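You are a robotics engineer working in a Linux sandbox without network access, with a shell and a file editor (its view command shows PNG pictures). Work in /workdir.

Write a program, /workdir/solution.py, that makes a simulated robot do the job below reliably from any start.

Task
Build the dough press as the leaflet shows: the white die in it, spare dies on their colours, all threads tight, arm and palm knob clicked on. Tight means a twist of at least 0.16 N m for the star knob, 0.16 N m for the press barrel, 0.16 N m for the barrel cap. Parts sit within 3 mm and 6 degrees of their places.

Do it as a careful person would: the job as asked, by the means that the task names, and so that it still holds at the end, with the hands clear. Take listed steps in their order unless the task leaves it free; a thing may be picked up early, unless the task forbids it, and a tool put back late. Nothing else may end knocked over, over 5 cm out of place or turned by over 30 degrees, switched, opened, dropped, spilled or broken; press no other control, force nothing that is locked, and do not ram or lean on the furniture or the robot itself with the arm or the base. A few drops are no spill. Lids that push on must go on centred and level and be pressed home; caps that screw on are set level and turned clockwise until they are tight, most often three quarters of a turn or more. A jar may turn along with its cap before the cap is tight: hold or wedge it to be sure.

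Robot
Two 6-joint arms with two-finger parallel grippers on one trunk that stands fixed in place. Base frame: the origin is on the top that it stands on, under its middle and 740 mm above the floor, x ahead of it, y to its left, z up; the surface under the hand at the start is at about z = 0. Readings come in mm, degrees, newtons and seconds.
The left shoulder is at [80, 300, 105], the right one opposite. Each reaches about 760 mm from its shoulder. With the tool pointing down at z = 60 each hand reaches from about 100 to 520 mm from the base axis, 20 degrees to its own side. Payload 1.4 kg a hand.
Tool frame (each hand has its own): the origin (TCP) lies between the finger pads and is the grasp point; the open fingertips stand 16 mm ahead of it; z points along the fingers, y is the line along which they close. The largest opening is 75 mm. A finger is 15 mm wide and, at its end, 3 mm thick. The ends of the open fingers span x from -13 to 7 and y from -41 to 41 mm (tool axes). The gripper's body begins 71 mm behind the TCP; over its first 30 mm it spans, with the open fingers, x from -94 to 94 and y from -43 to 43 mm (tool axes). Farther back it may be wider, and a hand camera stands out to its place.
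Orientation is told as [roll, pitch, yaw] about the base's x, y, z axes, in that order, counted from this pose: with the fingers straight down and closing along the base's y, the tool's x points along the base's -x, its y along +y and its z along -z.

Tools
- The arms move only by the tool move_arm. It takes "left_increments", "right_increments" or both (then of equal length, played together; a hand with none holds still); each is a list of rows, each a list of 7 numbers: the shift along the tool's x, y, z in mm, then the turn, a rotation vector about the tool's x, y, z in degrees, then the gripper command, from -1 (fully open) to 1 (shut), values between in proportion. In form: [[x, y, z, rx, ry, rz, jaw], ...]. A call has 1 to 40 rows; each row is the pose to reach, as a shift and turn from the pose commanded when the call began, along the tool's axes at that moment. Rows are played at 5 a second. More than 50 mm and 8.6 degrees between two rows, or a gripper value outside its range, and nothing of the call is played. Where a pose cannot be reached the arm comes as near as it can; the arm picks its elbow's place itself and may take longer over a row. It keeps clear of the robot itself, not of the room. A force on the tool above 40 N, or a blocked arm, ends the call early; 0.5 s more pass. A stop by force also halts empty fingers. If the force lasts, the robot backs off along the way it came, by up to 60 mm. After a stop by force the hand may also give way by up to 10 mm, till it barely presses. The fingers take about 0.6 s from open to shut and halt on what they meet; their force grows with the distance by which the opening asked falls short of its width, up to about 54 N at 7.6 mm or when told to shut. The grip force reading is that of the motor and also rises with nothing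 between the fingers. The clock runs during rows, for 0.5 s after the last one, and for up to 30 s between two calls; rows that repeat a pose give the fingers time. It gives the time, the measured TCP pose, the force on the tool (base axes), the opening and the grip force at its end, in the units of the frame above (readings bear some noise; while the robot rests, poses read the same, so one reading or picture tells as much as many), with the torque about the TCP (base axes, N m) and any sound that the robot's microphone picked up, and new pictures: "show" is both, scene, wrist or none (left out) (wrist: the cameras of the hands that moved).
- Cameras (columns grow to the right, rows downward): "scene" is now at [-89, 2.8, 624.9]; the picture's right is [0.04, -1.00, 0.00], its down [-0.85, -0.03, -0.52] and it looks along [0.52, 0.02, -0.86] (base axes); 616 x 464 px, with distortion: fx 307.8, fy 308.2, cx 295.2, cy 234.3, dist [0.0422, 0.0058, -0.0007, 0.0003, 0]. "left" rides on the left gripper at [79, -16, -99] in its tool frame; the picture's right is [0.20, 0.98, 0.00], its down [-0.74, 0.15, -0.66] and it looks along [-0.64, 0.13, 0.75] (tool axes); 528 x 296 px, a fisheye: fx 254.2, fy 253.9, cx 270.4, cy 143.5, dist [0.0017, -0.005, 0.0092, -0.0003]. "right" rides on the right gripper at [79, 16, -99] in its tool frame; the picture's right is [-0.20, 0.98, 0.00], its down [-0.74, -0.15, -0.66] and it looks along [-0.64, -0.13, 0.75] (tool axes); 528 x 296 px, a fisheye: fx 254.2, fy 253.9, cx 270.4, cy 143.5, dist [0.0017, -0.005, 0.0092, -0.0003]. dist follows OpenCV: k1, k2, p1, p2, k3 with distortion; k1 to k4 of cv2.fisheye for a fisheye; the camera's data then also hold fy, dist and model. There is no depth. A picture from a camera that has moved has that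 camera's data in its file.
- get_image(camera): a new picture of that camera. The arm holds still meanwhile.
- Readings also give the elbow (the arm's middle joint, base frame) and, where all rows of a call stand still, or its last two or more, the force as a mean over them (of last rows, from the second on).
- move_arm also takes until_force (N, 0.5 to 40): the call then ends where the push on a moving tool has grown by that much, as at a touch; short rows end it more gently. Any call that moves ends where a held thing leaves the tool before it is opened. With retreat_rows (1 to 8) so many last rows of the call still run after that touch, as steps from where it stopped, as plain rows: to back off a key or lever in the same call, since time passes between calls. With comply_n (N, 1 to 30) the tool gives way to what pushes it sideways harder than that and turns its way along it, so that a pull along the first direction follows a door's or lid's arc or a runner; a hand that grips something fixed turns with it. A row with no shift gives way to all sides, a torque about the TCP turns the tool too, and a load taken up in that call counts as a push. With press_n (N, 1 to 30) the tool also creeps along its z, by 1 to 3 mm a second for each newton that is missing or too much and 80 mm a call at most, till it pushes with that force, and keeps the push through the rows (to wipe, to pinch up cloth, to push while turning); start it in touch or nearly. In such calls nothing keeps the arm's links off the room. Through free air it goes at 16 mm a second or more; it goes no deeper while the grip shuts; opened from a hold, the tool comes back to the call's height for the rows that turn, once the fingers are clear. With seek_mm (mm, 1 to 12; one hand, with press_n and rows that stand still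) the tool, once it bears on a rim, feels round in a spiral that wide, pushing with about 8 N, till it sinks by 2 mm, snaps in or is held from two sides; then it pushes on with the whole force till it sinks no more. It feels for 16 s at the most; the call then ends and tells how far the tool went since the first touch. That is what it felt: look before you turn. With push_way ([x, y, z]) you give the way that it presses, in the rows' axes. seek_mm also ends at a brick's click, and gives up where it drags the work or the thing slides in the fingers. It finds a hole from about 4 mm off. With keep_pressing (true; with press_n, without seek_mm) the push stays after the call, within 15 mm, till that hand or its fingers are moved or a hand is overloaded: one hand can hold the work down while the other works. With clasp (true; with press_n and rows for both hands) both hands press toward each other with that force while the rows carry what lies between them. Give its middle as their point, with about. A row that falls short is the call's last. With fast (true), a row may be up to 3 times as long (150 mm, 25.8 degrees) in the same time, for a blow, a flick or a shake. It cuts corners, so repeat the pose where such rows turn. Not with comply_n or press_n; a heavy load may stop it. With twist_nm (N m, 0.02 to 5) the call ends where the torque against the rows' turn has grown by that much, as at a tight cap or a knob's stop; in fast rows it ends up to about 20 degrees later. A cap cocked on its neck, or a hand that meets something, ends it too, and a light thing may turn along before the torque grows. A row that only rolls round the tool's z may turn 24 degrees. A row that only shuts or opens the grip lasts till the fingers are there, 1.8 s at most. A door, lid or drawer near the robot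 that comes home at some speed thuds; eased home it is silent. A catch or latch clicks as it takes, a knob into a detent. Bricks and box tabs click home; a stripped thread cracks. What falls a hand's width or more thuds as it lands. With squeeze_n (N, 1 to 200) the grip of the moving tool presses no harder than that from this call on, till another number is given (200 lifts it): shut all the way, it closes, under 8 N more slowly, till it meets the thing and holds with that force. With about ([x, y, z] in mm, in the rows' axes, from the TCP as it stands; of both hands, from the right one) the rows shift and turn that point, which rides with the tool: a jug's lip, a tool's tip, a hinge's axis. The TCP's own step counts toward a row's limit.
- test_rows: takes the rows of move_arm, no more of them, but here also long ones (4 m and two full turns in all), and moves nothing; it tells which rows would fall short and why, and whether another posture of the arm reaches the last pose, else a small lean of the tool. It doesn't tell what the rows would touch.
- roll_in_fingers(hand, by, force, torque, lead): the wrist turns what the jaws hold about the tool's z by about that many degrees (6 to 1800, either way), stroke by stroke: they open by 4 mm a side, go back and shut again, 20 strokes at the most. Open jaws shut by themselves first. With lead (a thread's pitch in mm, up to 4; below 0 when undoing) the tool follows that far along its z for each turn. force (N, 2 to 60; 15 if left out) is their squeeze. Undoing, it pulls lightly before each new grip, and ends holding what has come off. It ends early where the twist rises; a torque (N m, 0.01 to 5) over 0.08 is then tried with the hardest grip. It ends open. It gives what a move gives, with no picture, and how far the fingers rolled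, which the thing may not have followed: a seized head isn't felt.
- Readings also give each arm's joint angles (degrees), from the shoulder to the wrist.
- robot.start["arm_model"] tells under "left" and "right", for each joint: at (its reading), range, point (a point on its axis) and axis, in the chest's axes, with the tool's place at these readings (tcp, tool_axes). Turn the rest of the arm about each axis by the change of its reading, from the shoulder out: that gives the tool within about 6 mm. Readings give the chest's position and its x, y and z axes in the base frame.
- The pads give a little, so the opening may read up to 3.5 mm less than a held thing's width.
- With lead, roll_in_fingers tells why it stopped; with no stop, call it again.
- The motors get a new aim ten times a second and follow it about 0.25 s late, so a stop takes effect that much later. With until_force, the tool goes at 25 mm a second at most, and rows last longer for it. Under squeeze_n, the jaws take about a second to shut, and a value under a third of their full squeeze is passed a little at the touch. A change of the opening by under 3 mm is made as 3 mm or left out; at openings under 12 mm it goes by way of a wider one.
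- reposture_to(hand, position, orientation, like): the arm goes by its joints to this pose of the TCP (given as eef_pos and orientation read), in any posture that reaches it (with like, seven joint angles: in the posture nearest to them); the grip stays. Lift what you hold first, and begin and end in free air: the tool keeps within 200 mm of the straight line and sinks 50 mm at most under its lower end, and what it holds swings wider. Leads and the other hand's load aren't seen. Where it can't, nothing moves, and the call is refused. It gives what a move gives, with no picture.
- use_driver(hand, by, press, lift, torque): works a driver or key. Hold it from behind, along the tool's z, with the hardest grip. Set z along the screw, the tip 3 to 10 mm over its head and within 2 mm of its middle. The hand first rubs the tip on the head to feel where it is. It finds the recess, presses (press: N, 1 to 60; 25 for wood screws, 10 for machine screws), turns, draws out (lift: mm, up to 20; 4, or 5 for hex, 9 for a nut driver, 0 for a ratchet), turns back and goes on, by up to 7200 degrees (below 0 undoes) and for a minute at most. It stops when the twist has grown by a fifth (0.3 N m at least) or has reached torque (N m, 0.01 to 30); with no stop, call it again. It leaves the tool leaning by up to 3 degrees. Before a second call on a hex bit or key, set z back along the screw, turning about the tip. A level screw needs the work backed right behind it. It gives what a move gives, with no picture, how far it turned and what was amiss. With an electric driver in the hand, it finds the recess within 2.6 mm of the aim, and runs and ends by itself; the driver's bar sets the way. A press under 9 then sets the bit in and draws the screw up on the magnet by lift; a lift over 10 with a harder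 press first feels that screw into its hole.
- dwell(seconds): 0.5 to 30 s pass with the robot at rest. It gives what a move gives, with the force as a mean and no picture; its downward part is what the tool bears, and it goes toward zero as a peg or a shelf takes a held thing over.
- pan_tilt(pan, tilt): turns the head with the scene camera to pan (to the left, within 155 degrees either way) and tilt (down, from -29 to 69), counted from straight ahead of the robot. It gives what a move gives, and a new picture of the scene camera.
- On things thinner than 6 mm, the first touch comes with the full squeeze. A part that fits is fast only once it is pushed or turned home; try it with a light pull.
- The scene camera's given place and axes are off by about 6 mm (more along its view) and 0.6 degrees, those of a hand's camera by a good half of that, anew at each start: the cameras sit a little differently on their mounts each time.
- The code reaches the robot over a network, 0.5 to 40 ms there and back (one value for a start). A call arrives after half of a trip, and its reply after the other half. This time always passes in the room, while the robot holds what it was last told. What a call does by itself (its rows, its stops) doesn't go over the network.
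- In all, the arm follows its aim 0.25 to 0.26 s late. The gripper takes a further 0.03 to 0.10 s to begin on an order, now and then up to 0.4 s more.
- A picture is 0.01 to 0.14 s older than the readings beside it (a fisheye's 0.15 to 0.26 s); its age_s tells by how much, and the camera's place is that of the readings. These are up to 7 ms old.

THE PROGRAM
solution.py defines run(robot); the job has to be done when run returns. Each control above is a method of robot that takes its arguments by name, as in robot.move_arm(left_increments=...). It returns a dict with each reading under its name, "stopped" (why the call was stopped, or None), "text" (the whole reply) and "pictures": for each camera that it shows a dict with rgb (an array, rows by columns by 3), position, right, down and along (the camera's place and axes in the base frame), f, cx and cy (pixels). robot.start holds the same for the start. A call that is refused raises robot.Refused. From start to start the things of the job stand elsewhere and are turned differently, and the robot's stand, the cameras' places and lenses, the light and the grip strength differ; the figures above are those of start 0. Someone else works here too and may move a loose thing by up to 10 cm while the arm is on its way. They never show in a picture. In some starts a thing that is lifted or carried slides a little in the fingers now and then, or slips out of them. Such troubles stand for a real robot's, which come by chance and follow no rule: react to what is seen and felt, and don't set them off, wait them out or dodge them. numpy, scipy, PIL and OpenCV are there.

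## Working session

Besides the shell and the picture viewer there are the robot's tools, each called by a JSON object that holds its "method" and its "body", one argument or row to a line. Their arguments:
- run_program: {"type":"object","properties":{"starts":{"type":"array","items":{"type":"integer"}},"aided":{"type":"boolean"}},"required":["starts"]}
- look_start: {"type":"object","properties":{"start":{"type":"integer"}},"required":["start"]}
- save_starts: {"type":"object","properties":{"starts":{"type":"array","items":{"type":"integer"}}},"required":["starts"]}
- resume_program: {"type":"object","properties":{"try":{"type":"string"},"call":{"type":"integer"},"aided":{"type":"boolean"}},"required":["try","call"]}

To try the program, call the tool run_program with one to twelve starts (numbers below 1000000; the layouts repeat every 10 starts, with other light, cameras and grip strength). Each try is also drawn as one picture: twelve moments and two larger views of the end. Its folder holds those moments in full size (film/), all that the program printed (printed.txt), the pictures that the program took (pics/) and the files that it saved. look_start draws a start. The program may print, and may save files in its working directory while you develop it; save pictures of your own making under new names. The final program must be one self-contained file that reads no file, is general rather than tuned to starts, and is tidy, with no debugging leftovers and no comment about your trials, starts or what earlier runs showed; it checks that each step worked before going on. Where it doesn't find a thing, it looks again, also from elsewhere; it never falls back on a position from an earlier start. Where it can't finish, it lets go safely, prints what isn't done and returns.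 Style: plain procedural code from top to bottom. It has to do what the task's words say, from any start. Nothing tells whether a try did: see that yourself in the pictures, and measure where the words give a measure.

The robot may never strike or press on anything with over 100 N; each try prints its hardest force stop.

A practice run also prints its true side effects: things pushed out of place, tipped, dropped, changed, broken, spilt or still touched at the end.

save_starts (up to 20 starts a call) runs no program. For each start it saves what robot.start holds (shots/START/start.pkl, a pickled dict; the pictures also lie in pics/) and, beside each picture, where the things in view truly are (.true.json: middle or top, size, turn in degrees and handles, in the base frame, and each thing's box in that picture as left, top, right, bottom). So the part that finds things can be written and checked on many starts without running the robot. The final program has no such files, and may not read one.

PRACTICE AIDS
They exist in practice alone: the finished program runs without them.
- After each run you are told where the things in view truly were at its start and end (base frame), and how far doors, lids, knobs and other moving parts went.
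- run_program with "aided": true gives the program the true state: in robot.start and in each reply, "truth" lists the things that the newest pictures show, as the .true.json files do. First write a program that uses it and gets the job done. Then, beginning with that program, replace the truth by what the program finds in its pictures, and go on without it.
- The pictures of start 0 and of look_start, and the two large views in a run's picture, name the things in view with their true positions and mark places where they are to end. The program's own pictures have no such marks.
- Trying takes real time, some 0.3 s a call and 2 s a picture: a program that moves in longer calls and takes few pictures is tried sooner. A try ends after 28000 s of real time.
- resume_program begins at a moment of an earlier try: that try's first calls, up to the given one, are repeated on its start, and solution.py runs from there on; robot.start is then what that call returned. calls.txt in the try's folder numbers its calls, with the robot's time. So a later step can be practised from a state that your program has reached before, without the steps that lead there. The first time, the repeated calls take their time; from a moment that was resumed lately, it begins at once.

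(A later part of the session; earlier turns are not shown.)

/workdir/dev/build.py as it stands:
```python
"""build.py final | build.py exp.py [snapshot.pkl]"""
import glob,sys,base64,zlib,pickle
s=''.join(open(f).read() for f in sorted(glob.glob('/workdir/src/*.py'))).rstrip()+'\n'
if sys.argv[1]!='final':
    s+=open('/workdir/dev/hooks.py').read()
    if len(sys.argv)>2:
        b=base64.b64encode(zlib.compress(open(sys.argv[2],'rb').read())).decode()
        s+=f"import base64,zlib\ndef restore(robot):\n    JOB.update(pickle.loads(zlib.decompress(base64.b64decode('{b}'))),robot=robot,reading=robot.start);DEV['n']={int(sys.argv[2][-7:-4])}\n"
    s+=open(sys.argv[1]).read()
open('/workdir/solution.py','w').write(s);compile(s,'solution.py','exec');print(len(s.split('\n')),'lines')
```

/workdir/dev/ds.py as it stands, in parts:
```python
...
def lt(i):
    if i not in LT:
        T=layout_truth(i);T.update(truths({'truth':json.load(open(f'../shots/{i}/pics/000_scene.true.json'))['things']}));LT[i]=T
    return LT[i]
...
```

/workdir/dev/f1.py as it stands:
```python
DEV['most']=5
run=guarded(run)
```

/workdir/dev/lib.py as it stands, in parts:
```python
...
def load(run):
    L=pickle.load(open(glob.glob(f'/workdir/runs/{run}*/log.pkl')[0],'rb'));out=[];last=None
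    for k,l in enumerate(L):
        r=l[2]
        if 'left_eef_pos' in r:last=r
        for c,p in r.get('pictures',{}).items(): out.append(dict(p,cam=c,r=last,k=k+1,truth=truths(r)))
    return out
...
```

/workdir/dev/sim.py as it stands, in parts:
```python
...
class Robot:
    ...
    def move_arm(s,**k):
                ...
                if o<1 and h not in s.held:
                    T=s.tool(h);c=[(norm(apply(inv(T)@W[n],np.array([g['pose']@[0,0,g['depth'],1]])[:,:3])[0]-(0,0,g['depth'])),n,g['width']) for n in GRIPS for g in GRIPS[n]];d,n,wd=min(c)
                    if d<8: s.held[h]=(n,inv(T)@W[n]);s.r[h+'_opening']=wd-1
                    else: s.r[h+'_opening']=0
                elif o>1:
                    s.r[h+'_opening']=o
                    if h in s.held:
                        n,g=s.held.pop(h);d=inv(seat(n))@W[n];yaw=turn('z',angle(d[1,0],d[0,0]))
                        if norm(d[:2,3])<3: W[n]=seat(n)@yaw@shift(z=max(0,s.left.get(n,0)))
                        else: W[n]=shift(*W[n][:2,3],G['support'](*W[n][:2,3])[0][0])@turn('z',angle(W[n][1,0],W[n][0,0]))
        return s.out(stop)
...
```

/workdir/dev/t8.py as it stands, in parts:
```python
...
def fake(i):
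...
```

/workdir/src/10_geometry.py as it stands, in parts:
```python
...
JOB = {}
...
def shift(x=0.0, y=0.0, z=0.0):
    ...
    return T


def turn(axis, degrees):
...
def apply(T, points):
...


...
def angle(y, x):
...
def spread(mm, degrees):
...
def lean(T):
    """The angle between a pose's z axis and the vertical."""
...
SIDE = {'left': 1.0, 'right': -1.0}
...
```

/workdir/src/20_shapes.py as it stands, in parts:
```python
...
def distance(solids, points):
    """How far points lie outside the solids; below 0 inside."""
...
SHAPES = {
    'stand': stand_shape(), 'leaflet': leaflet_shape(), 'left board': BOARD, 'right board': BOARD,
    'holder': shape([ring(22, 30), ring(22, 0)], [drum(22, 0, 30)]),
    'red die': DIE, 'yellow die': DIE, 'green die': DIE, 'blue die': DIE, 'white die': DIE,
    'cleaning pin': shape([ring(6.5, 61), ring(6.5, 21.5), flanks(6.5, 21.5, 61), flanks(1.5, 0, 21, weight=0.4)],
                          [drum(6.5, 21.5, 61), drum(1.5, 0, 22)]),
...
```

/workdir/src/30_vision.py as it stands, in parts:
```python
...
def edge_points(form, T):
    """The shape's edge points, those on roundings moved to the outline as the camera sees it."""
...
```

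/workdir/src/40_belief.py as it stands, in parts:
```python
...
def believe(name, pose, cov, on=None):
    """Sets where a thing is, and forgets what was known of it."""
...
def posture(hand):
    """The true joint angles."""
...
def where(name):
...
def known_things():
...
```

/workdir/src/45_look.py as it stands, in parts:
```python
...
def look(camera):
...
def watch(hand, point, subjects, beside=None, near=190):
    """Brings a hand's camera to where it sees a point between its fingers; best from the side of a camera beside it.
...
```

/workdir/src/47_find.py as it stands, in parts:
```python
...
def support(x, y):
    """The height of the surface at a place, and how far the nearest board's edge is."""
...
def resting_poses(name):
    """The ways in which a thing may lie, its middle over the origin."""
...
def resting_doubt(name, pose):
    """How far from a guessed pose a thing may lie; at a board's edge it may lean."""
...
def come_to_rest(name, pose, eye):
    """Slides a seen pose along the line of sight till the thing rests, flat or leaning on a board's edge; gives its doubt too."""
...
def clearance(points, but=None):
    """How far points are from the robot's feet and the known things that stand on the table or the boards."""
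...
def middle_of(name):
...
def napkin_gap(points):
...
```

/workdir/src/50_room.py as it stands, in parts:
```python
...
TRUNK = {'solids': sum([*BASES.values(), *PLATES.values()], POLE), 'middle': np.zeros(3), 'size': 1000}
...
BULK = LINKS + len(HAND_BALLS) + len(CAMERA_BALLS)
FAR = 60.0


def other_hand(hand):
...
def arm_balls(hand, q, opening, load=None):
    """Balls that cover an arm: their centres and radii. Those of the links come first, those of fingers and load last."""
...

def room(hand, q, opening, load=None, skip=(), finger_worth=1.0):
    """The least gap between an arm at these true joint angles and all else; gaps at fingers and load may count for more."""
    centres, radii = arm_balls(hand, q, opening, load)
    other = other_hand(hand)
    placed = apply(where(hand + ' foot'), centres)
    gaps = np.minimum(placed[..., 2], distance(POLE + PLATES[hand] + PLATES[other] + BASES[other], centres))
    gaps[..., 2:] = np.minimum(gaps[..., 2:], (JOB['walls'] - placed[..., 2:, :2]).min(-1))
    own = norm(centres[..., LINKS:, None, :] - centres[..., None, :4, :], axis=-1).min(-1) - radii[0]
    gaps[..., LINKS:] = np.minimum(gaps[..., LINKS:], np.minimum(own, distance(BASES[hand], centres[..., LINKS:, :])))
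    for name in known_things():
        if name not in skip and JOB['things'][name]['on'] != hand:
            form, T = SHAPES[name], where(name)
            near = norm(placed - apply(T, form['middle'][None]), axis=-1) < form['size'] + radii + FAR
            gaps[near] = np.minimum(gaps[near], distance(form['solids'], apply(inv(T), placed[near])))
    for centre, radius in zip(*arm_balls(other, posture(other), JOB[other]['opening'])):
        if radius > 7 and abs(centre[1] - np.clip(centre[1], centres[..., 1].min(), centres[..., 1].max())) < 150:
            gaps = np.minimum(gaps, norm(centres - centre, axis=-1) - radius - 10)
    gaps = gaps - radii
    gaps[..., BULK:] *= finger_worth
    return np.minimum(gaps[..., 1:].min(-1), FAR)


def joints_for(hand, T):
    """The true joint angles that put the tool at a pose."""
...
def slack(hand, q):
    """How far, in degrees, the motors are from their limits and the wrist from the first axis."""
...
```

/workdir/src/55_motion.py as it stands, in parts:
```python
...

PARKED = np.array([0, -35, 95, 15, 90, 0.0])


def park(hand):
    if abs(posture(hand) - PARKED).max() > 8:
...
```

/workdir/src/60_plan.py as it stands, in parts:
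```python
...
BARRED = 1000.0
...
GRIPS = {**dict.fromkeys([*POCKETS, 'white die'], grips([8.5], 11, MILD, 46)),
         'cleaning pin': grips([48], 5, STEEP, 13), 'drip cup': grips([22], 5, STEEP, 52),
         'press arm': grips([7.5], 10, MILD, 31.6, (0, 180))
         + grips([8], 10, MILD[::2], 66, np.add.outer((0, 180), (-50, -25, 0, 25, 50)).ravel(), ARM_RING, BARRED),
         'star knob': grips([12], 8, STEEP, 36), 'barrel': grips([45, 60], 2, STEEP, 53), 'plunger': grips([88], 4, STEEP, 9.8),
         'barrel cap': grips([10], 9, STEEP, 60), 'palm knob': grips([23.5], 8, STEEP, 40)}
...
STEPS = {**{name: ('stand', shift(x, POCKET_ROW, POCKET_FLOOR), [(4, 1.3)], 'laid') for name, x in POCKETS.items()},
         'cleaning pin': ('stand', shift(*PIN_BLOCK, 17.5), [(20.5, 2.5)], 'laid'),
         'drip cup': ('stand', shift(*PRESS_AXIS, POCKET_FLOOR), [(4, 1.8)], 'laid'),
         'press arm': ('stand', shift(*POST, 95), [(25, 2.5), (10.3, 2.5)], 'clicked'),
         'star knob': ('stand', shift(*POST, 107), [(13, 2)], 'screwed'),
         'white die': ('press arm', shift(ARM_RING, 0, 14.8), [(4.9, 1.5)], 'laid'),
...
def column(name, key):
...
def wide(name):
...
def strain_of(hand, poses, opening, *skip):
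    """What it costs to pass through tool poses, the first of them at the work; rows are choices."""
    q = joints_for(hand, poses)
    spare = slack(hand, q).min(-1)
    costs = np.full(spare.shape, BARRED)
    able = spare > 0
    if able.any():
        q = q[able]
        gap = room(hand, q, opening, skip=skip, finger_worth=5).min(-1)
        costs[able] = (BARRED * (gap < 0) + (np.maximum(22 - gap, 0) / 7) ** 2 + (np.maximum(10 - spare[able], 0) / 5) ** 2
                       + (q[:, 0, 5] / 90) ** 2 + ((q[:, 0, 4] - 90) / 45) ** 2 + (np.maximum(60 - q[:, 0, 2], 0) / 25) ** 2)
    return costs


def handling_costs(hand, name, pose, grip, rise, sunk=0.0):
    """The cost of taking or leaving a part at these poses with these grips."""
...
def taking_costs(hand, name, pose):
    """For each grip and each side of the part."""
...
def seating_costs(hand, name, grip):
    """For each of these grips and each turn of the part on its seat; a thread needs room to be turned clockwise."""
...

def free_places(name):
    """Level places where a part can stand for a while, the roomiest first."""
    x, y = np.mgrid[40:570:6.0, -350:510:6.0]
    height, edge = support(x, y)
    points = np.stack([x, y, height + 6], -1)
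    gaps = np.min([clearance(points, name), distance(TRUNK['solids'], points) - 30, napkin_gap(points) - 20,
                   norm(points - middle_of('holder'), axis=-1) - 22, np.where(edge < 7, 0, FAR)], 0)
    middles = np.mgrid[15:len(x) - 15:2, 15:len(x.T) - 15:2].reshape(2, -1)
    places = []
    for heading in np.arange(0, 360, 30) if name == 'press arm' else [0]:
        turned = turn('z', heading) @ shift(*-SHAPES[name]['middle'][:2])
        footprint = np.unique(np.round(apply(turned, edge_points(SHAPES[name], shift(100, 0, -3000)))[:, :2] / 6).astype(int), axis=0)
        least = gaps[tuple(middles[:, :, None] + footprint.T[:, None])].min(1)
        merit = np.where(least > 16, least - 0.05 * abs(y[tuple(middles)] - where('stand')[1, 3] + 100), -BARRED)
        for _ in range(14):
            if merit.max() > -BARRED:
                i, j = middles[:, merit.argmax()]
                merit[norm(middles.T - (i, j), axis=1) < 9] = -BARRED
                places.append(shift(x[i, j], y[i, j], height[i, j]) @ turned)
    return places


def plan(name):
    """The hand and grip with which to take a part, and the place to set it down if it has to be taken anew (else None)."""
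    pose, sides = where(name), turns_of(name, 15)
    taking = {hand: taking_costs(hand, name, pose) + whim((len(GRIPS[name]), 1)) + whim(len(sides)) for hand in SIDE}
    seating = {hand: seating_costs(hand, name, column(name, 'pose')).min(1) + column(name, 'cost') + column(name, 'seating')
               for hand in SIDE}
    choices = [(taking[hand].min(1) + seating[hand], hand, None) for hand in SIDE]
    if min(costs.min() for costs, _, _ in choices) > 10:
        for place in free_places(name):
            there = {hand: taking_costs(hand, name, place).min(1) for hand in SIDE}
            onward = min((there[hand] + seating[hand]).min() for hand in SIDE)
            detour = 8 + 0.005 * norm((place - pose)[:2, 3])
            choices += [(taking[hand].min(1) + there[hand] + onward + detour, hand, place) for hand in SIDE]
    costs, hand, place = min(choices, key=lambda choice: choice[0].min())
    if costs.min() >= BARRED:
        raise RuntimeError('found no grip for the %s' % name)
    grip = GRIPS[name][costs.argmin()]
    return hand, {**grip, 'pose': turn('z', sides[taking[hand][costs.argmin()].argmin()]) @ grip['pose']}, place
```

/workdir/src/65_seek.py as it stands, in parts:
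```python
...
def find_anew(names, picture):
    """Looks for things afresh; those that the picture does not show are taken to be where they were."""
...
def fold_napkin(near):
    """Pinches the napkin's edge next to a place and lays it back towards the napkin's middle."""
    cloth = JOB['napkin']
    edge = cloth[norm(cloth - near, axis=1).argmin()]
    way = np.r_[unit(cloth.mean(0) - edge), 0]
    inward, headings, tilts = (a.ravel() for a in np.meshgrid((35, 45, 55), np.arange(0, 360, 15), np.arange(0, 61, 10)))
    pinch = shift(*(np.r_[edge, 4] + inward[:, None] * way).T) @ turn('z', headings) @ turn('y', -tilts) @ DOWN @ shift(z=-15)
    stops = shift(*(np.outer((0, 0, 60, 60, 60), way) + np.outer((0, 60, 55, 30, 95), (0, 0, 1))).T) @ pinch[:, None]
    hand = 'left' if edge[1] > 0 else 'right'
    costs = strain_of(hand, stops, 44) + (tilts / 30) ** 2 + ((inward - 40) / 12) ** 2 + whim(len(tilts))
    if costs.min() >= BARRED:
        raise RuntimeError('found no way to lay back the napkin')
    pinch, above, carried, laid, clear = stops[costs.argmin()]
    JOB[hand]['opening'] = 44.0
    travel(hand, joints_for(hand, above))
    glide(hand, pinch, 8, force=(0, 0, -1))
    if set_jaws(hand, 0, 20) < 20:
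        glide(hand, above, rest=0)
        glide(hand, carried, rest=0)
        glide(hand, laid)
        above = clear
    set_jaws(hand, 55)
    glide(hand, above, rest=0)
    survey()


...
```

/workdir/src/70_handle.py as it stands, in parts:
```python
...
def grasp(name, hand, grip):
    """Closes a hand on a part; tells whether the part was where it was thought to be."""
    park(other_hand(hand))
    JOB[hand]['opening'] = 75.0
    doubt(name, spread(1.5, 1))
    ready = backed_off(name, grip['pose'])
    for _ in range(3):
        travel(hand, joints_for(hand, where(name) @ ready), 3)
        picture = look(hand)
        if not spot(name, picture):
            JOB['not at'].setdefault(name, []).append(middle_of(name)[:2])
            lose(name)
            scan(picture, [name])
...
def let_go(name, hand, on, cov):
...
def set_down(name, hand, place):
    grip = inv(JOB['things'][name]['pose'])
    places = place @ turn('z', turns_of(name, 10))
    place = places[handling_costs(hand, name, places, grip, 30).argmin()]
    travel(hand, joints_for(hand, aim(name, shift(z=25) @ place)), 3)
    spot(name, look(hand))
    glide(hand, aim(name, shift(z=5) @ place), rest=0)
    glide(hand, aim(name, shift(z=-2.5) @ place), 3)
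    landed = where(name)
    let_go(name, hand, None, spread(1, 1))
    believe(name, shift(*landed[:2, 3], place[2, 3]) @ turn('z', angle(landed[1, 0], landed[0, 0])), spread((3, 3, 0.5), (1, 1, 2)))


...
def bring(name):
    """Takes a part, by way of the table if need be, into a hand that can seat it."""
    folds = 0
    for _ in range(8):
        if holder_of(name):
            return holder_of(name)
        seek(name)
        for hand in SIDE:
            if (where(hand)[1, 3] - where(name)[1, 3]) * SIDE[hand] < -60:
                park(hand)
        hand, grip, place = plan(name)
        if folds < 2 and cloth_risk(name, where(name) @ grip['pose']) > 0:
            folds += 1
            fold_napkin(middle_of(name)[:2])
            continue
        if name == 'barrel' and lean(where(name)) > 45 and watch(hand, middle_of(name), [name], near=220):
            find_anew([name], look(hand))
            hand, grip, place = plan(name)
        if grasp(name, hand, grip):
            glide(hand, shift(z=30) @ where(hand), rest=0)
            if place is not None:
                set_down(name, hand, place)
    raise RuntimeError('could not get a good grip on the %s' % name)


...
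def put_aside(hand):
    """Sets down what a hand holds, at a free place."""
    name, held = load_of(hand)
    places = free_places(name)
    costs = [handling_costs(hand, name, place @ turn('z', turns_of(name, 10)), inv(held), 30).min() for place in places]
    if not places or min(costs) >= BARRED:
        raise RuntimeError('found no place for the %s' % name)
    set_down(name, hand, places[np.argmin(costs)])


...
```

```bash
cd /workdir; python3 - <<'EOF'
s=open('src/50_room.py').read()
s=s.replace('''def room(hand, q, opening, load=None, skip=(), finger_worth=1.0):
    """The least gap between an arm at these true joint angles and all else; gaps at fingers and load may count for more."""''','''def room(hand, q, opening, load=None, skip=(), finger_worth=1.0, alone=False):
    """The least gap between an arm at these true joint angles and all else; gaps at fingers and load may count for more.

    An arm that works alone has the other one parked.
    """''')
s=s.replace("zip(*arm_balls(other, posture(other), JOB[other]['opening']))","zip(*arm_balls(other, PARKED if alone else posture(other), JOB[other]['opening']))")
s=s.replace("FAR = 60.0\n","FAR = 60.0\nPARKED = np.array([0, -35, 95, 15, 90, 0.0])\n")
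open('src/50_room.py','w').write(s)
s=open('src/55_motion.py').read()
s=s.replace("PARKED = np.array([0, -35, 95, 15, 90, 0.0])\n\n\n","")
open('src/55_motion.py','w').write(s)
s=open('src/60_plan.py').read()
s=s.replace("skip=skip, finger_worth=5)","skip=skip, finger_worth=5, alone=True)")
open('src/60_plan.py','w').write(s)
s=open('src/65_seek.py').read()
s=s.replace("    JOB[hand]['opening'] = 44.0\n","    park(other_hand(hand))\n    JOB[hand]['opening'] = 44.0\n")
open('src/65_seek.py','w').write(s)
s=open('src/70_handle.py').read()
s=s.replace('''        for hand in SIDE:
            if (where(hand)[1, 3] - where(name)[1, 3]) * SIDE[hand] < -60:
                park(hand)
''','')
s=s.replace('''        if name == 'barrel' and lean(where(name)) > 45 and watch(hand, middle_of(name), [name], near=220):
            find_anew([name], look(hand))
''','''        if name == 'barrel' and lean(where(name)) > 45:
            park(other_hand(hand))
            watch(hand, middle_of(name), [name], near=220)
            find_anew([name], look(hand))
''')
open('src/70_handle.py','w').write(s)
EOF
sed -i "s/if norm(d\[:2,3\])<3: W/if norm(d[:2,3])<6: W/" dev/sim.py; python3 dev/build.py dev/f1.py;export OMP_NUM_THREADS=1; time (for i in 0 2 4 6 8; do python3 dev/sim.py $i; done > /tmp/a.txt 2>&1 & for i in 1 3 5 7 9; do python3 dev/sim.py $i; done > /tmp/b.txt 2>&1; wait); cat /tmp/a.txt /tmp/b.txt
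```

```text
1929 lines
the dough press is built
[520] real 56 s, sim 711 s, cpu 56 s
{}
the dough press is built
[502] real 49 s, sim 714 s, cpu 48 s
{}
the dough press is built
[544] real 52 s, sim 738 s, cpu 51 s
{}
[258] TROUBLE ('star knob',) the star knob does not get tight
[266] TROUBLE ('star knob',) cannot take hold of the star knob again
[271] TROUBLE ('star knob',) found no grip for the star knob
[273] TROUBLE ('star knob',) found no grip for the star knob
[275] TROUBLE ('star knob',) found no grip for the star knob
not done: star knob, white die, barrel, plunger, barrel cap, palm knob
[278] real 33 s, sim 400 s, cpu 33 s
{'star knob': [5.5, 3.3, -107.0], 'white die': [-383.3, 223.0, -109.8], 'barrel': [469.1, 120.0, -76.2], 'plunger': [20.6, -61.4, 179.9], 'barrel cap': [15.4, 99.2, 77.5], 'palm knob': [-154.1, 378.6, -101.5]}
the dough press is built
[522] real 53 s, sim 725 s, cpu 53 s
{}
the dough press is built
[495] real 51 s, sim 699 s, cpu 51 s
{}
[290] TROUBLE ('barrel',) found no grip for the barrel
[292] TROUBLE ('left',) a pose is beyond the left arm
[298] TROUBLE ('barrel',) found no grip for the barrel
[300] TROUBLE ('barrel',) found no grip for the barrel
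[302] TROUBLE ('barrel',) found no grip for the barrel
[304] TROUBLE ('barrel',) found no grip for the barrel
[304] grip, place = plan(name)
                        ~~~~^^^^^^
  File "solution.py", line 1909, in g
    r=f(*a,**k);log('<<',name,*w,show(r));return r
  File "solution.py", line 1337, in plan
    raise RuntimeError('found no grip for the %s' % name)
RuntimeError: found no grip for the barrel

During handling of the above exception, another exception occurred:

Traceback (most recent call last):
  File "solution.py", line 1876, in run
    try: f(robot)
         ~^^^^^^^
  File "solution.py", line 1814, in run
    going = persist(fit_part, to_do[0])
  File "solution.py", line 1787, in persist
    if attempt(action, *arguments):
       ~~~~~~~^^^^^^^^^^^^^^^^^^^^
  File "solution.py", line 1924, in attempt
    if DEV['troubles']>DEV.get('most',99): raise Exception('too many troubles')
                                           ^^^^^^^^^^^^^^^^^^^^^^^^^^^^^^^^^^^^
Exception: too many troubles

[304] real 43 s, sim 403 s, cpu 43 s
{'barrel': [444.2, -79.3, -76.2], 'plunger': [32.2, 126.9, -194.1], 'barrel cap': [23.7, 261.3, 71.7], 'palm knob': [178.6, 211.2, -109.5]}
the dough press is built
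[521] real 49 s, sim 741 s, cpu 49 s
{}
the dough press is built
[556] real 53 s, sim 799 s, cpu 53 s
{}
the dough press is built
[502] real 52 s, sim 731 s, cpu 52 s
{}
real	4m10.300s
user	8m6.260s
sys	0m4.407s
```

```bash
cd /tmp/dry6; awk '/SNAP star/{f=1} f' log.txt | cut -c1-170 | grep -v spot | head -60; cd ../dry3; awk '/SNAP barrel/{f=1} f' log.txt | cut -c1-170 | head -20
```

```text
[191 223s] SNAP star knob
[191 223s] >> plan star knob
[191 223s] << plan star knob ('left', 10, 36, None)
[191 223s] >> grasp star knob left .
[192 226s]    move r 13 {'fast': True} [ 353.4 -302.6  514.5] e [ -0. -35.  95.  15.  90.   0.] F [0.4, -0.2, 0.1] [0, 0, 0.05] op 75.0 
[193 229s]    move l 12 {'fast': True} [422.7   2.4  54.2] e [ 40.  49.  50.  73.  84. -37.] F [0.5, -1.6, -0.1] [0, 0, 0.05] op 75.0 
[195 230s]    move l 3 {'fast': False} [421.6  -1.5  42.3] e [ 41.  49.  52.  70.  84. -37.] F [0.5, -1.6, -0.1] [0, 0, 0.05] op 56.0 
[196 232s]    move l 6 {'fast': False} [423.5  -3.9  19.7] e [ 41.  50.  55.  66.  84. -37.] F [0.5, -1.6, -0.1] [0, 0, 0.05] op 56.0 
[197 233s]    move l 1 {'fast': False, 'squeeze_n': 200} [424.   -3.4  20.4] e [ 41.  50.  55.  66.  84. -37.] F [0.5, -1.6, -0.1] [0, 0, 0.05] op 35 
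[197 233s] << grasp star knob left . True
[198 234s]    move l 5 {'fast': False} [423.9  -3.3  49.9] e [ 41.  50.  48.  73.  84. -37.] F [0.5, -1.6, -0.1] [0, 0, 0.05] op 35 
[198 234s] >> line_up star knob left
[199 237s]    move l 12 {'fast': True} [329.9 148.8 155.3] e [29.  9. 87. 74. 91.  4.] F [0.5, -1.6, -0.1] [0, 0, 0.05] op 35 
[199 237s] >> watch right . . left camera
[200 240s]    move r 14 {'fast': True} [275.6 -19.6 161.5] e [ 41. -15. 123.  22.  59. -23.] F [0.4, -0.2, 0.1] [0, 0, 0.05] op 75.0 
[200 240s] << watch right . . left camera True
[202 240s]   == STUDY star knob [-0.  -0.2 28.7] tilt [-0.1 -0.2] sd [0.5, 0.48, 0.43] star knob c=None yaw None tilt None (call None)
[202 240s] << line_up star knob left 200.0
[202 240s] >> feel_in star knob left 200.0 13 2
[203 242s]    move l 7 {'fast': False} [329.8 147.9 142.4] e [29.  9. 90. 71. 91.  4.] F [0.5, -1.6, -0.1] [0, 0, 0.05] op 35 
[203 242s]       want [-0.  0. 16.] got [-0.1  0.1 15.8] tilt [0. 0.] f 0 lead [ 0.4  0.8  0.9 -0.7  0.7 -0.6]
[205 242s]   == STUDY star knob [-0.1  0.1 15.8] tilt [0. 0.] sd [0.44, 0.42, 0.37] star knob c=None yaw None tilt None (call None)
[206 245s]    move l 9 {'fast': False} [329.7 148.  134.1] e [29.  9. 92. 69. 91.  4.] F [0.5, -1.6, -0.1] [0, 0, 0.05] op 35 
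[206 245s]       want [0.  0.  8.5] got [-0.2 -0.1  7.1] tilt [0.2 0.2] f [ 0.   0.  -0.3] lead [ 0.4 -0.8  0.9 -0.7  0.7 -0.6]
[208 245s]   == STUDY star knob [-0.2 -0.1  7.1] tilt [0.2 0.2] sd [0.41, 0.39, 0.35] star knob c=None yaw None tilt None (call None)
[208 245s] << feel_in star knob left 200.0 13 2 
[209 246s]    move l 3 {'fast': False} [330.  147.7 133. ] e [29.  9. 91. 70. 91.  4.] F [0.5, -1.6, -0.1] [0, 0, 0.05] op 35 
[209 246s]       want [-0.2 -0.1  6.6] got [0.  0.1 6.2] tilt [0.5 0.8] f [ 0  0 -2] lead [ 0.4 -1.2  1.9 -1.4  0.7 -0.6]
[210 247s]    move l 4 {'fast': False} [330.3 147.6 133.3] e [29. 10. 91. 71. 91.  4.] F [0.5, -1.6, -0.1] [0, 0, 0.05] op 35 
[210 247s]       want [0.  0.1 5.7] got [0.1 0.2 6.4] tilt [0.8 1.3] f [ 0  0 -4] lead [ 0.4 -1.5  3.2 -2.3  0.7 -0.6]
[212 247s]   == STUDY star knob [0.  0.  6.1] tilt [0.8 1.3] sd [0.4, 0.38, 0.34] star knob c=None yaw None tilt None (call None)
[213 250s]    move r 11 {'fast': True} [ 354.5 -299.6  513.4] e [  0. -35.  95.  15.  90.  -0.] F [0.4, -0.2, 0.1] [0, 0, 0.05] op 75.0 
[214 250s]    move l 1 {'fast': False, 'squeeze_n': 22} [330.2 147.6 133.1] e [29. 10. 91. 70. 91.  4.] F [0.5, -1.6, -0.1] [0, 0, 0.05] op 35 
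[215 255s]    move l 19 {'fast': False, 'twist_nm': 0.25} [335.  142.5 141.1] e [  32.    8.   91.   82.   80. -109.] F [0.5, -1.6, -0.1] [0, 0, 0.05] op 35 
[215 255s]       swing -115 short -0.4 [ 3.9 -5.2 13.7] h 5.6 tq [0, 0, 0.05] grip 0.0 
[216 255s]    move l 1 {'fast': False, 'squeeze_n': 200} [335.4 142.7 140.7] e [  32.    8.   91.   82.   80. -109.] F [0.5, -1.6, -0.1] [0, 0, 0.05] op 56.0 
[217 259s]    move l 14 {'fast': True} [332.2 148.5 131.5] e [ 27.   8.  93.  82. 100. 107.] F [0.5, -1.6, -0.1] [0, 0, 0.05] op 56.0 
[218 259s]    move l 1 {'fast': False, 'squeeze_n': 22} [331.9 148.3 131.5] e [ 27.   8.  93.  82. 100. 107.] F [0.5, -1.6, -0.1] [0, 0, 0.05] op 0 
[219 266s]    move l 33 {'fast': False, 'twist_nm': 0.25} [330.6 144.4 130.5] e [  32.    8.   93.   82.   80. -108.] F [0.5, -1.6, -0.1] [0, 0, 0.05] op 0 
[219 266s]       swing -220 short -0.1 [-1.7 -3.3  3.6] h 4.7 tq [0, 0, 0.05] grip 0.0 
[220 267s]    move l 1 {'fast': False, 'squeeze_n': 200} [330.6 144.8 130.6] e [  32.    8.   93.   82.   80. -108.] F [0.5, -1.6, -0.1] [0, 0, 0.05] op 56.0 
[221 270s]    move l 14 {'fast': True} [332.3 148.5 130.8] e [ 27.   8.  93.  82. 100. 107.] F [0.5, -1.6, -0.1] [0, 0, 0.05] op 56.0 
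[222 271s]    move l 1 {'fast': False, 'squeeze_n': 22} [332.2 148.1 131. ] e [ 27.   8.  93.  82. 100. 107.] F [0.5, -1.6, -0.1] [0, 0, 0.05] op 0 
[223 278s]    move l 33 {'fast': False, 'twist_nm': 0.25} [330.5 144.5 129.5] e [  32.    8.   93.   82.   80. -108.] F [0.5, -1.6, -0.1] [0, 0, 0.05] op 0 
[223 278s]       swing -220 short -0.1 [-2.  -3.1  2.4] h 3.8 tq [0, 0, 0.05] grip 0.0 
[224 279s]    move l 1 {'fast': False, 'squeeze_n': 200} [330.3 145.  129.3] e [  32.    8.   93.   82.   80. -108.] F [0.5, -1.6, -0.1] [0, 0, 0.05] op 56.0 
[225 282s]    move l 14 {'fast': True} [332.3 148.5 129.9] e [ 27.   8.  93.  81. 100. 107.] F [0.5, -1.6, -0.1] [0, 0, 0.05] op 56.0 
[226 283s]    move l 1 {'fast': False, 'squeeze_n': 22} [332.2 148.1 130.1] e [ 27.   8.  93.  81. 100. 107.] F [0.5, -1.6, -0.1] [0, 0, 0.05] op 0 
[227 290s]    move l 33 {'fast': False, 'twist_nm': 0.25} [330.5 144.5 128.6] e [  32.    8.   93.   81.   80. -108.] F [0.5, -1.6, -0.1] [0, 0, 0.05] op 0 
[227 290s]       swing -220 short -0.1 [-2.  -3.1  1.4] h 2.9 tq [0, 0, 0.05] grip 0.0 
[228 291s]    move l 1 {'fast': False, 'squeeze_n': 200} [330.3 145.  128.3] e [  32.    8.   93.   81.   80. -108.] F [0.5, -1.6, -0.1] [0, 0, 0.05] op 56.0 
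[229 294s]    move l 14 {'fast': True} [332.3 148.5 129. ] e [ 27.   8.  93.  81. 100. 107.] F [0.5, -1.6, -0.1] [0, 0, 0.05] op 56.0 
[230 295s]    move l 1 {'fast': False, 'squeeze_n': 22} [332.2 148.1 129.2] e [ 27.   8.  93.  81. 100. 107.] F [0.5, -1.6, -0.1] [0, 0, 0.05] op 0 
[231 302s]    move l 33 {'fast': False, 'twist_nm': 0.25} [330.6 144.4 127.8] e [  32.    8.   93.   81.   80. -108.] F [0.5, -1.6, -0.1] [0, 0, 0.05] op 0 
[231 302s]       swing -220 short -0.1 [-1.9 -3.1  0.7] h 2.0 tq [0, 0, 0.05] grip 0.0 
[232 303s]    move l 1 {'fast': False, 'squeeze_n': 200} [330.4 145.  127.6] e [  32.    8.   93.   81.   80. -108.] F [0.5, -1.6, -0.1] [0, 0, 0.05] op 56.0 
[233 306s]    move l 14 {'fast': True} [332.3 148.5 128.1] e [ 27.   8.  93.  81. 100. 107.] F [0.5, -1.6, -0.1] [0, 0, 0.05] op 56.0 
[234 307s]    move l 1 {'fast': False, 'squeeze_n': 22} [332.2 148.1 128.3] e [ 27.   8.  93.  81. 100. 107.] F [0.5, -1.6, -0.1] [0, 0, 0.05] op 0 
[235 314s]    move l 33 {'fast': False, 'twist_nm': 0.25} [330.6 144.4 126.9] e [  32.    8.   93.   81.   80. -108.] F [0.5, -1.6, -0.1] [0, 0, 0.05] op 0 
[235 314s]       swing -220 short -0.1 [-1.9 -3.1 -0.2] h 1.0 tq [0, 0, 0.05] grip 0.0 
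[290 387s] SNAP barrel
[290 387s] >> plan barrel
[290 387s] TROUBLE ('barrel',) found no grip for the barrel
[290 387s] >> withdraw left
[291 387s]    move l 1 {'fast': False} [315.4  67.7 154.6] e [43. 17. 77. 76. 90. -1.] F [0.1, 0.2, -0.5] [0, 0, 0.05] op 66.0 
[292 388s]    move l 1 {'fast': False, 'squeeze_n': 200} [314.4  66.8 154.9] e [43. 17. 77. 76. 90. -1.] F [0.1, 0.2, -0.5] [0, 0, 0.05] op 75.0 
[292 388s] TROUBLE ('left',) a pose is beyond the left arm
[292 388s] >> withdraw right
[293 389s]    move r 1 {'fast': False} [192.5 -58.1 151.2] e [ 88. -28. 136.  27. 134. -10.] F [0.5, 0.1, 0.5] [0, 0, 0.05] op 75.0 
[294 389s]    move r 1 {'fast': False, 'squeeze_n': 200} [192.  -58.2 151.3] e [ 88. -28. 136.  27. 134. -10.] F [0.5, 0.1, 0.5] [0, 0, 0.05] op 75.0 
[294 389s] << withdraw right 
[294 389s] >> survey
[295 392s]    move l 11 {'fast': True} [353.6 300.8 513.6] e [  0. -35.  95.  15.  90.  -0.] F [0.1, 0.2, -0.5] [0, 0, 0.05] op 75.0 
[296 395s]    move r 11 {'fast': True} [ 354.7 -301.2  513.2] e [  0. -35.  95.  15.  90.  -0.] F [0.5, 0.1, 0.5] [0, 0, 0.05] op 75.0 
[297 396s]    pan_ r 0 {'pan': 25.0, 'tilt': 58.0} [ 355.5 -300.1  512. ] e [  0. -35.  95.  15.  90.  -0.] F [0.5, 0.1, 0.5] [0, 0, 0.05] op 75.0 
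[297 396s] spot stand scene True m 0.90 n 50 s 0.0 d [ 0.  0.  0. -0.  0.  0.] 
[298 397s]    pan_ r 0 {'pan': 5.734035486480174, 'tilt': 57.0} [ 355.5 -300.2  512. ] e [  0. -35.  95.  15.  90.  -0.] F [0.5, 0.1, 0.5] [0, 0, 0.05] op 75.0 
[298 397s] spot stand scene True m 0.90 n 50 s 0.0 d [ 0.  0.  0. -0.  0.  0.] 
[298 397s] << survey 
[298 397s] >> fit_part barrel
```

```bash
cd /workdir/dev; export OMP_NUM_THREADS=1; cat > t12.py <<'EOF'
from t8 import *
import glob
J=pickle.load(open(sorted(glob.glob('/tmp/dry3/snap*.pkl'))[-1],'rb'));fake(3);print(where('barrel'));r=JOB['reading'];JOB.update(J);JOB['tries']=0
n='barrel';T=where(n);print(T,lt(3)[n])
for m in known_things(): print(m,middle_of(m))
for h in SIDE:
    c=taking_costs(h,n,T);s=seating_costs(h,n,column(n,'pose')).min(1)
    print('  ',h,'take',c.min(1).round(0),'seat',s.round(0))
h='right'
for g in GRIPS[n]:
  for side in (0,180,15,-15):
    G=turn('z',side)@g['pose'];at=T@G;q=joints_for(h,at)
    if slack(h,q)>-20 and at[2,2]<0: print(side,g['pose'][:3,3].round(),round(g['cost'],1),q.round(0),'slack %.0f'%slack(h,q),'room',room(h,q,wide(n),skip=[n],finger_worth=5,alone=True).round(1))
EOF
python3 t12.py
```

```text
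[[  -0.04    0.72    0.7   254.26]
 [   0.01    0.7    -0.72 -382.31]
 [  -1.     -0.02   -0.03   29.49]
 [   0.      0.      0.      1.  ]]
[[  -0.04    0.72    0.69  256.53]
 [   0.04    0.69   -0.72 -383.46]
 [  -1.      0.     -0.05   31.22]
 [   0.      0.      0.      1.  ]] {'name': 'press barrel', 'centre': [286.0, -414.0, 29.0], 'size': [60.0, 60.0, 85.0], 'yaw': 22.0, 'tilt': 93, 'foot_top_z': [-7.0, 64.0], 'box': [469, 224, 507, 268]}
stand [283.02  92.    64.25]
leaflet [531.01 100.01 132.5 ]
left board [309.98 379.02   8.  ]
right board [ 310.03 -205.99    8.  ]
holder [233. 297.  15.]
red die [237.59 189.48  17.98]
yellow die [239.89 123.52  17.99]
green die [242.19  57.56  17.99]
blue die [244.5   -8.4   17.99]
white die [320.07  63.28 115.8 ]
cleaning pin [331.9  -18.36  48.75]
drip cup [320.06  63.27  28.99]
press arm [318.79  99.66 104.85]
star knob [316.9  153.23 116.49]
barrel [ 286.01 -413.99   29.  ]
plunger [ 222.02 -165.     66.  ]
barrel cap [ 544.03 -304.99    8.  ]
palm knob [ 497.02 -194.99   17.  ]
   left take [1003. 1001. 1001. 1000. 1000. 1000. 1001. 1001. 1003. 1009. 1006. 1004. 1004. 1006. 1009. 1003. 1001. 1001. 1000. 1000. 1000. 1001. 1001. 1003. 1009. 1006. 1004. 1004. 1006. 1009.] seat [1007. 1010. 2003. 2004. 2004. 1000.    2.    0.    0. 2004. 1008. 1007.    0.    2.    3. 1007. 1010. 2003. 2004. 2004. 1000.    3.    0.    0. 2004. 1008. 1006.    0.    2.    3.]
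   right take [1003. 1001. 1001. 1000. 1000. 1000. 1001. 1001. 1003. 1009. 1006. 1004. 1004. 1006. 1009. 1003. 1001. 1001. 1000. 1000. 1000. 1001. 1001. 1003. 1009. 1006. 1004. 1004. 1006. 1009.] seat [1008. 2004. 2004. 2004. 2004. 2004. 1000.    0.    0. 1012. 1007. 1009.    0.    0.    1. 1008. 2004. 2004. 2004. 2004. 2004. 1000.    1.    0. 1012. 1008. 1009.    0.    0.    1.]
0 [-1.  0. 47.] 2.6 [-34.  57.  72. 103.  81.   7.] slack -20 room 2.3
15 [-1.  0. 47.] 2.6 [-37.  57.  74. 102.  73.  -6.] slack -19 room -4.0
0 [-2.  0. 46.] 4.0 [-34.  48.  80.  94.  82.   9.] slack -11 room 22.1
15 [-2.  0. 46.] 4.0 [-38.  48.  82.  93.  73.  -3.] slack -9 room 13.5
-15 [-2.  0. 46.] 4.0 [-30.  51.  77.  98.  90.  21.] slack -14 room 13.6
0 [-2.  0. 46.] 6.2 [-33.  38.  89.  83.  83.  11.] slack 0 room 45.2
15 [-2.  0. 46.] 6.2 [-38.  37.  92.  81.  73.  -0.] slack 2 room 28.7
-15 [-2.  0. 46.] 6.2 [-28.  41.  86.  88.  94.  22.] slack -4 room 28.7
0 [-2.  0. 46.] 9.0 [-32.  26. 100.  71.  86.  13.] slack 12 room 60.0
15 [-2.  0. 46.] 9.0 [-38.  25. 104.  68.  73.   3.] slack 15 room 27.9
-15 [-2.  0. 46.] 9.0 [-26.  30.  96.  76.  97.  23.] slack 7 room 27.9
0 [-2.  0. 61.] 4.0 [-34.  52.  74.  97.  82.   9.] slack -14 room 21.3
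15 [-2.  0. 61.] 4.0 [-38.  51.  76.  96.  73.  -4.] slack -12 room 12.8
-15 [-2.  0. 61.] 4.0 [-31.  54.  70. 101.  91.  21.] slack -17 room 12.8
0 [-2.  0. 61.] 6.2 [-34.  41.  84.  85.  84.  11.] slack -2 room 44.4
15 [-2.  0. 61.] 6.2 [-38.  40.  87.  83.  73.  -0.] slack 0 room 24.8
-15 [-2.  0. 61.] 6.2 [-29.  44.  80.  90.  94.  22.] slack -6 room 24.8
0 [-2.  0. 61.] 9.0 [-33.  29.  96.  73.  86.  13.] slack 11 room 60.0
15 [-2.  0. 61.] 9.0 [-39.  28.  99.  70.  73.   3.] slack 14 room 24.0
-15 [-2.  0. 61.] 9.0 [-27.  33.  92.  78.  98.  22.] slack 6 room 24.0
```

```bash
cd /workdir; sed -i "s/'barrel': grips(\[45, 60\], 2, STEEP, 53)/'barrel': grips([45, 60], 2, STEEP + (88,), 53)/" src/60_plan.py; cd dev; export OMP_NUM_THREADS=1; cat > t14.py <<'EOF'
from t8 import *
rng=np.random.default_rng(1)
for i in map(int,sys.argv[1]):
  for n in ('press arm','star knob','barrel','plunger','barrel cap','palm knob'):
    fake(i)
    for m in STEPS:
        if m==n: break
        believe(m,STEPS[m][1],spread(1,1),STEPS[m][0])
    T0=where(n);c=middle_of(n);out=[];keep=pickle.dumps(JOB)
    while len(out)<6:
        JOB.update(pickle.loads(keep))
        d=rng.uniform(-90,90,2);T=shift(*(c[:2]+d))@turn('z',rng.uniform(-30,30))@shift(*-c[:2])@T0
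        P=apply(T,SHAPES[n]['edges'][::3,:3]);P[:,2]=np.maximum(P[:,2],10)
        if norm(d)>100 or clearance(P,n).min()<12 or P[:,0].max()>630: continue
        believe(n,come_to_rest(n,T,np.r_[c[:2]+d,900.])[0],spread(1,1));s=''
        for k in range(4):
            try: h,g,pl=plan(n)
            except RuntimeError: s+='FAIL(%.0f,%.0f)'%tuple(middle_of(n)[:2]);break
            G=g['pose'];s+='%s%d'%(h[0].upper(),round(angle(np.hypot(G[0,2],G[1,2]),-G[2,2])*np.sign(G[2,0])*-1))
            if pl is None: break
            s+='>';believe(n,pl,spread(1,1))
        out.append(s)
    print(i,n,*out,flush=True)
EOF
(python3 t14.py 01234 > /tmp/a.txt &  python3 t14.py 56789 > /tmp/b.txt; wait); cat /tmp/a.txt /tmp/b.txt | grep "FAIL\|barrel [LR]\|>.*>.*>.*>"
```

```text
0 barrel L30 L30 L20 L30 L30 L20
1 barrel R-50>R30 R50 R50 R50 R50 R50
2 barrel R50 R-40>L30 L50 R-40>L30 L50 L50
3 barrel R75 R88 R75 R88 R88 R75
4 barrel L-50>L30 L50 R88 L-50>L30 L-40>L30 L62
5 press arm L-20 R0>L10 R0>L10 R0>L10 R0>L10 R0>L10
5 barrel R62 FAIL(-73,-94) R50 R62 FAIL(-50,-240) L-50>L30
6 barrel R88 R62 R62 R88 R75 FAIL(542,-321)
6 palm knob R0>L40 R0>L40 R-20>L40 L50 R-10>L40 L40
7 press arm R0>L10 R0>L10 R0>L10 R0>L10 R0>L10 R0>L10
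7 barrel R88 R50 FAIL(484,-313) R88 R88 R75
8 press arm R20>L10 R10>L10 R0>L10 R0>L10 R0>L10 R0>L10
8 barrel R62 R50 R50 R50 R62 R50
9 barrel R62 R75 R75 L-40>L30 R75 R75
```

```bash
cd /workdir; python3 - <<'EOF'
s=open('src/60_plan.py').read()
a=s.index('def free_places');b=s.index('def plan(name)')
s=s[:a]+'''def free_places(name, lying=False):
    """Level places where a part can stand or lie for a while, the roomiest first."""
    x, y = np.mgrid[40:570:6.0, -350:510:6.0]
    height, edge = support(x, y)
    points = np.stack([x, y, height + 6], -1)
    gaps = np.min([clearance(points, name), distance(TRUNK['solids'], points) - 30, napkin_gap(points) - 20,
                   norm(points - middle_of('holder'), axis=-1) - 22, np.where(edge < 7, 0, FAR)], 0)
    middles = np.mgrid[15:len(x) - 15:2, 15:len(x.T) - 15:2].reshape(2, -1)
    places, rests = [], resting_poses(name)[::2]
    for rest in rests[(lean(rests) > 45) == lying]:
        footprint = apply(rest, edge_points(SHAPES[name], shift(100, 0, -3000) @ rest))[:, :2]
        least = gaps[tuple(middles[:, :, None] + np.unique(np.round(footprint / 6).astype(int), axis=0).T[:, None])].min(1)
        merit = np.where(least > 16, least - 0.05 * abs(y[tuple(middles)] - where('stand')[1, 3] + 100), -BARRED)
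        for _ in range(4 if lying else 14):
            if merit.max() > -BARRED:
                i, j = middles[:, merit.argmax()]
                merit[norm(middles.T - (i, j), axis=1) < 9] = -BARRED
                places.append(shift(x[i, j], y[i, j], height[i, j]) @ rest)
    return places


'''+s[b:]
s=s.replace('''    if min(costs.min() for costs, _, _ in choices) > 10:
        for place in free_places(name):
''','''    for lying, fair in ((False, 10), (True, BARRED)):
        for place in free_places(name, lying) if min(costs.min() for costs, _, _ in choices) > fair else []:
''')
open('src/60_plan.py','w').write(s)
s=open('src/70_handle.py').read()
s=s.replace('''    landed = where(name)
    let_go(name, hand, None, spread(1, 1))
    believe(name, shift(*landed[:2, 3], place[2, 3]) @ turn('z', angle(landed[1, 0], landed[0, 0])), spread((3, 3, 0.5), (1, 1, 2)))
''','''    landed = shift(*(where(name) - place)[:2, 3]) @ place
    let_go(name, hand, None, spread(1, 1))
    believe(name, landed, resting_doubt(name, landed))
''')
s=s.replace('''    place = places[handling_costs(hand, name, places, grip, 30).argmin()]''','''    place = places[handling_costs(hand, name, places, grip, 30).argmin()]''')
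s=s.replace("    places = free_places(name)\n","    places = free_places(name) + free_places(name, True)\n")
open('src/70_handle.py','w').write(s)
EOF
cd dev; export OMP_NUM_THREADS=1; sed -i "s/for n in ('press arm','star knob','barrel','plunger','barrel cap','palm knob'):/for n in sys.argv[2:]:/; s/len(out)<6/len(out)<12/" t14.py;  time (python3 t14.py 35 barrel > /tmp/a.txt &  python3 t14.py 67 barrel > /tmp/b.txt; wait); cat /tmp/a.txt /tmp/b.txt
```

```text
3 barrel R75 R88 R88 R75 R75 R88 R88 R75 R88 R75 R88 R88
5 barrel R62 R88 R62 R-75>R50 R50 R62 FAIL(-50,-240) L-50>L30 R-75>R50 R62 R50 L50
6 barrel FAIL(461,-285) R75 R75 R88 R62 R62 R62 FAIL(542,-326) R50 R50 R-50>L30 R62
7 barrel R62 R62 R75 R88 R75 R62 R88 R62 R88 R62 R88 R50
real	0m54.990s
user	1m43.877s
sys	0m3.741s
```

```bash
cd /workdir; python3 - <<'EOF'
s=open('src/70_handle.py').read()
s=s.replace("inv(held), 30).min() for place in places]","inv(held), 30).min() + lean(place) / 3\n             for place in places]")
open('src/70_handle.py','w').write(s)
EOF
python3 dev/build.py dev/f1.py; OMP_NUM_THREADS=1 python3 dev/sim.py 3
```

```text
1929 lines
the dough press is built
[512] real 58 s, sim 738 s, cpu 58 s
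{}
```

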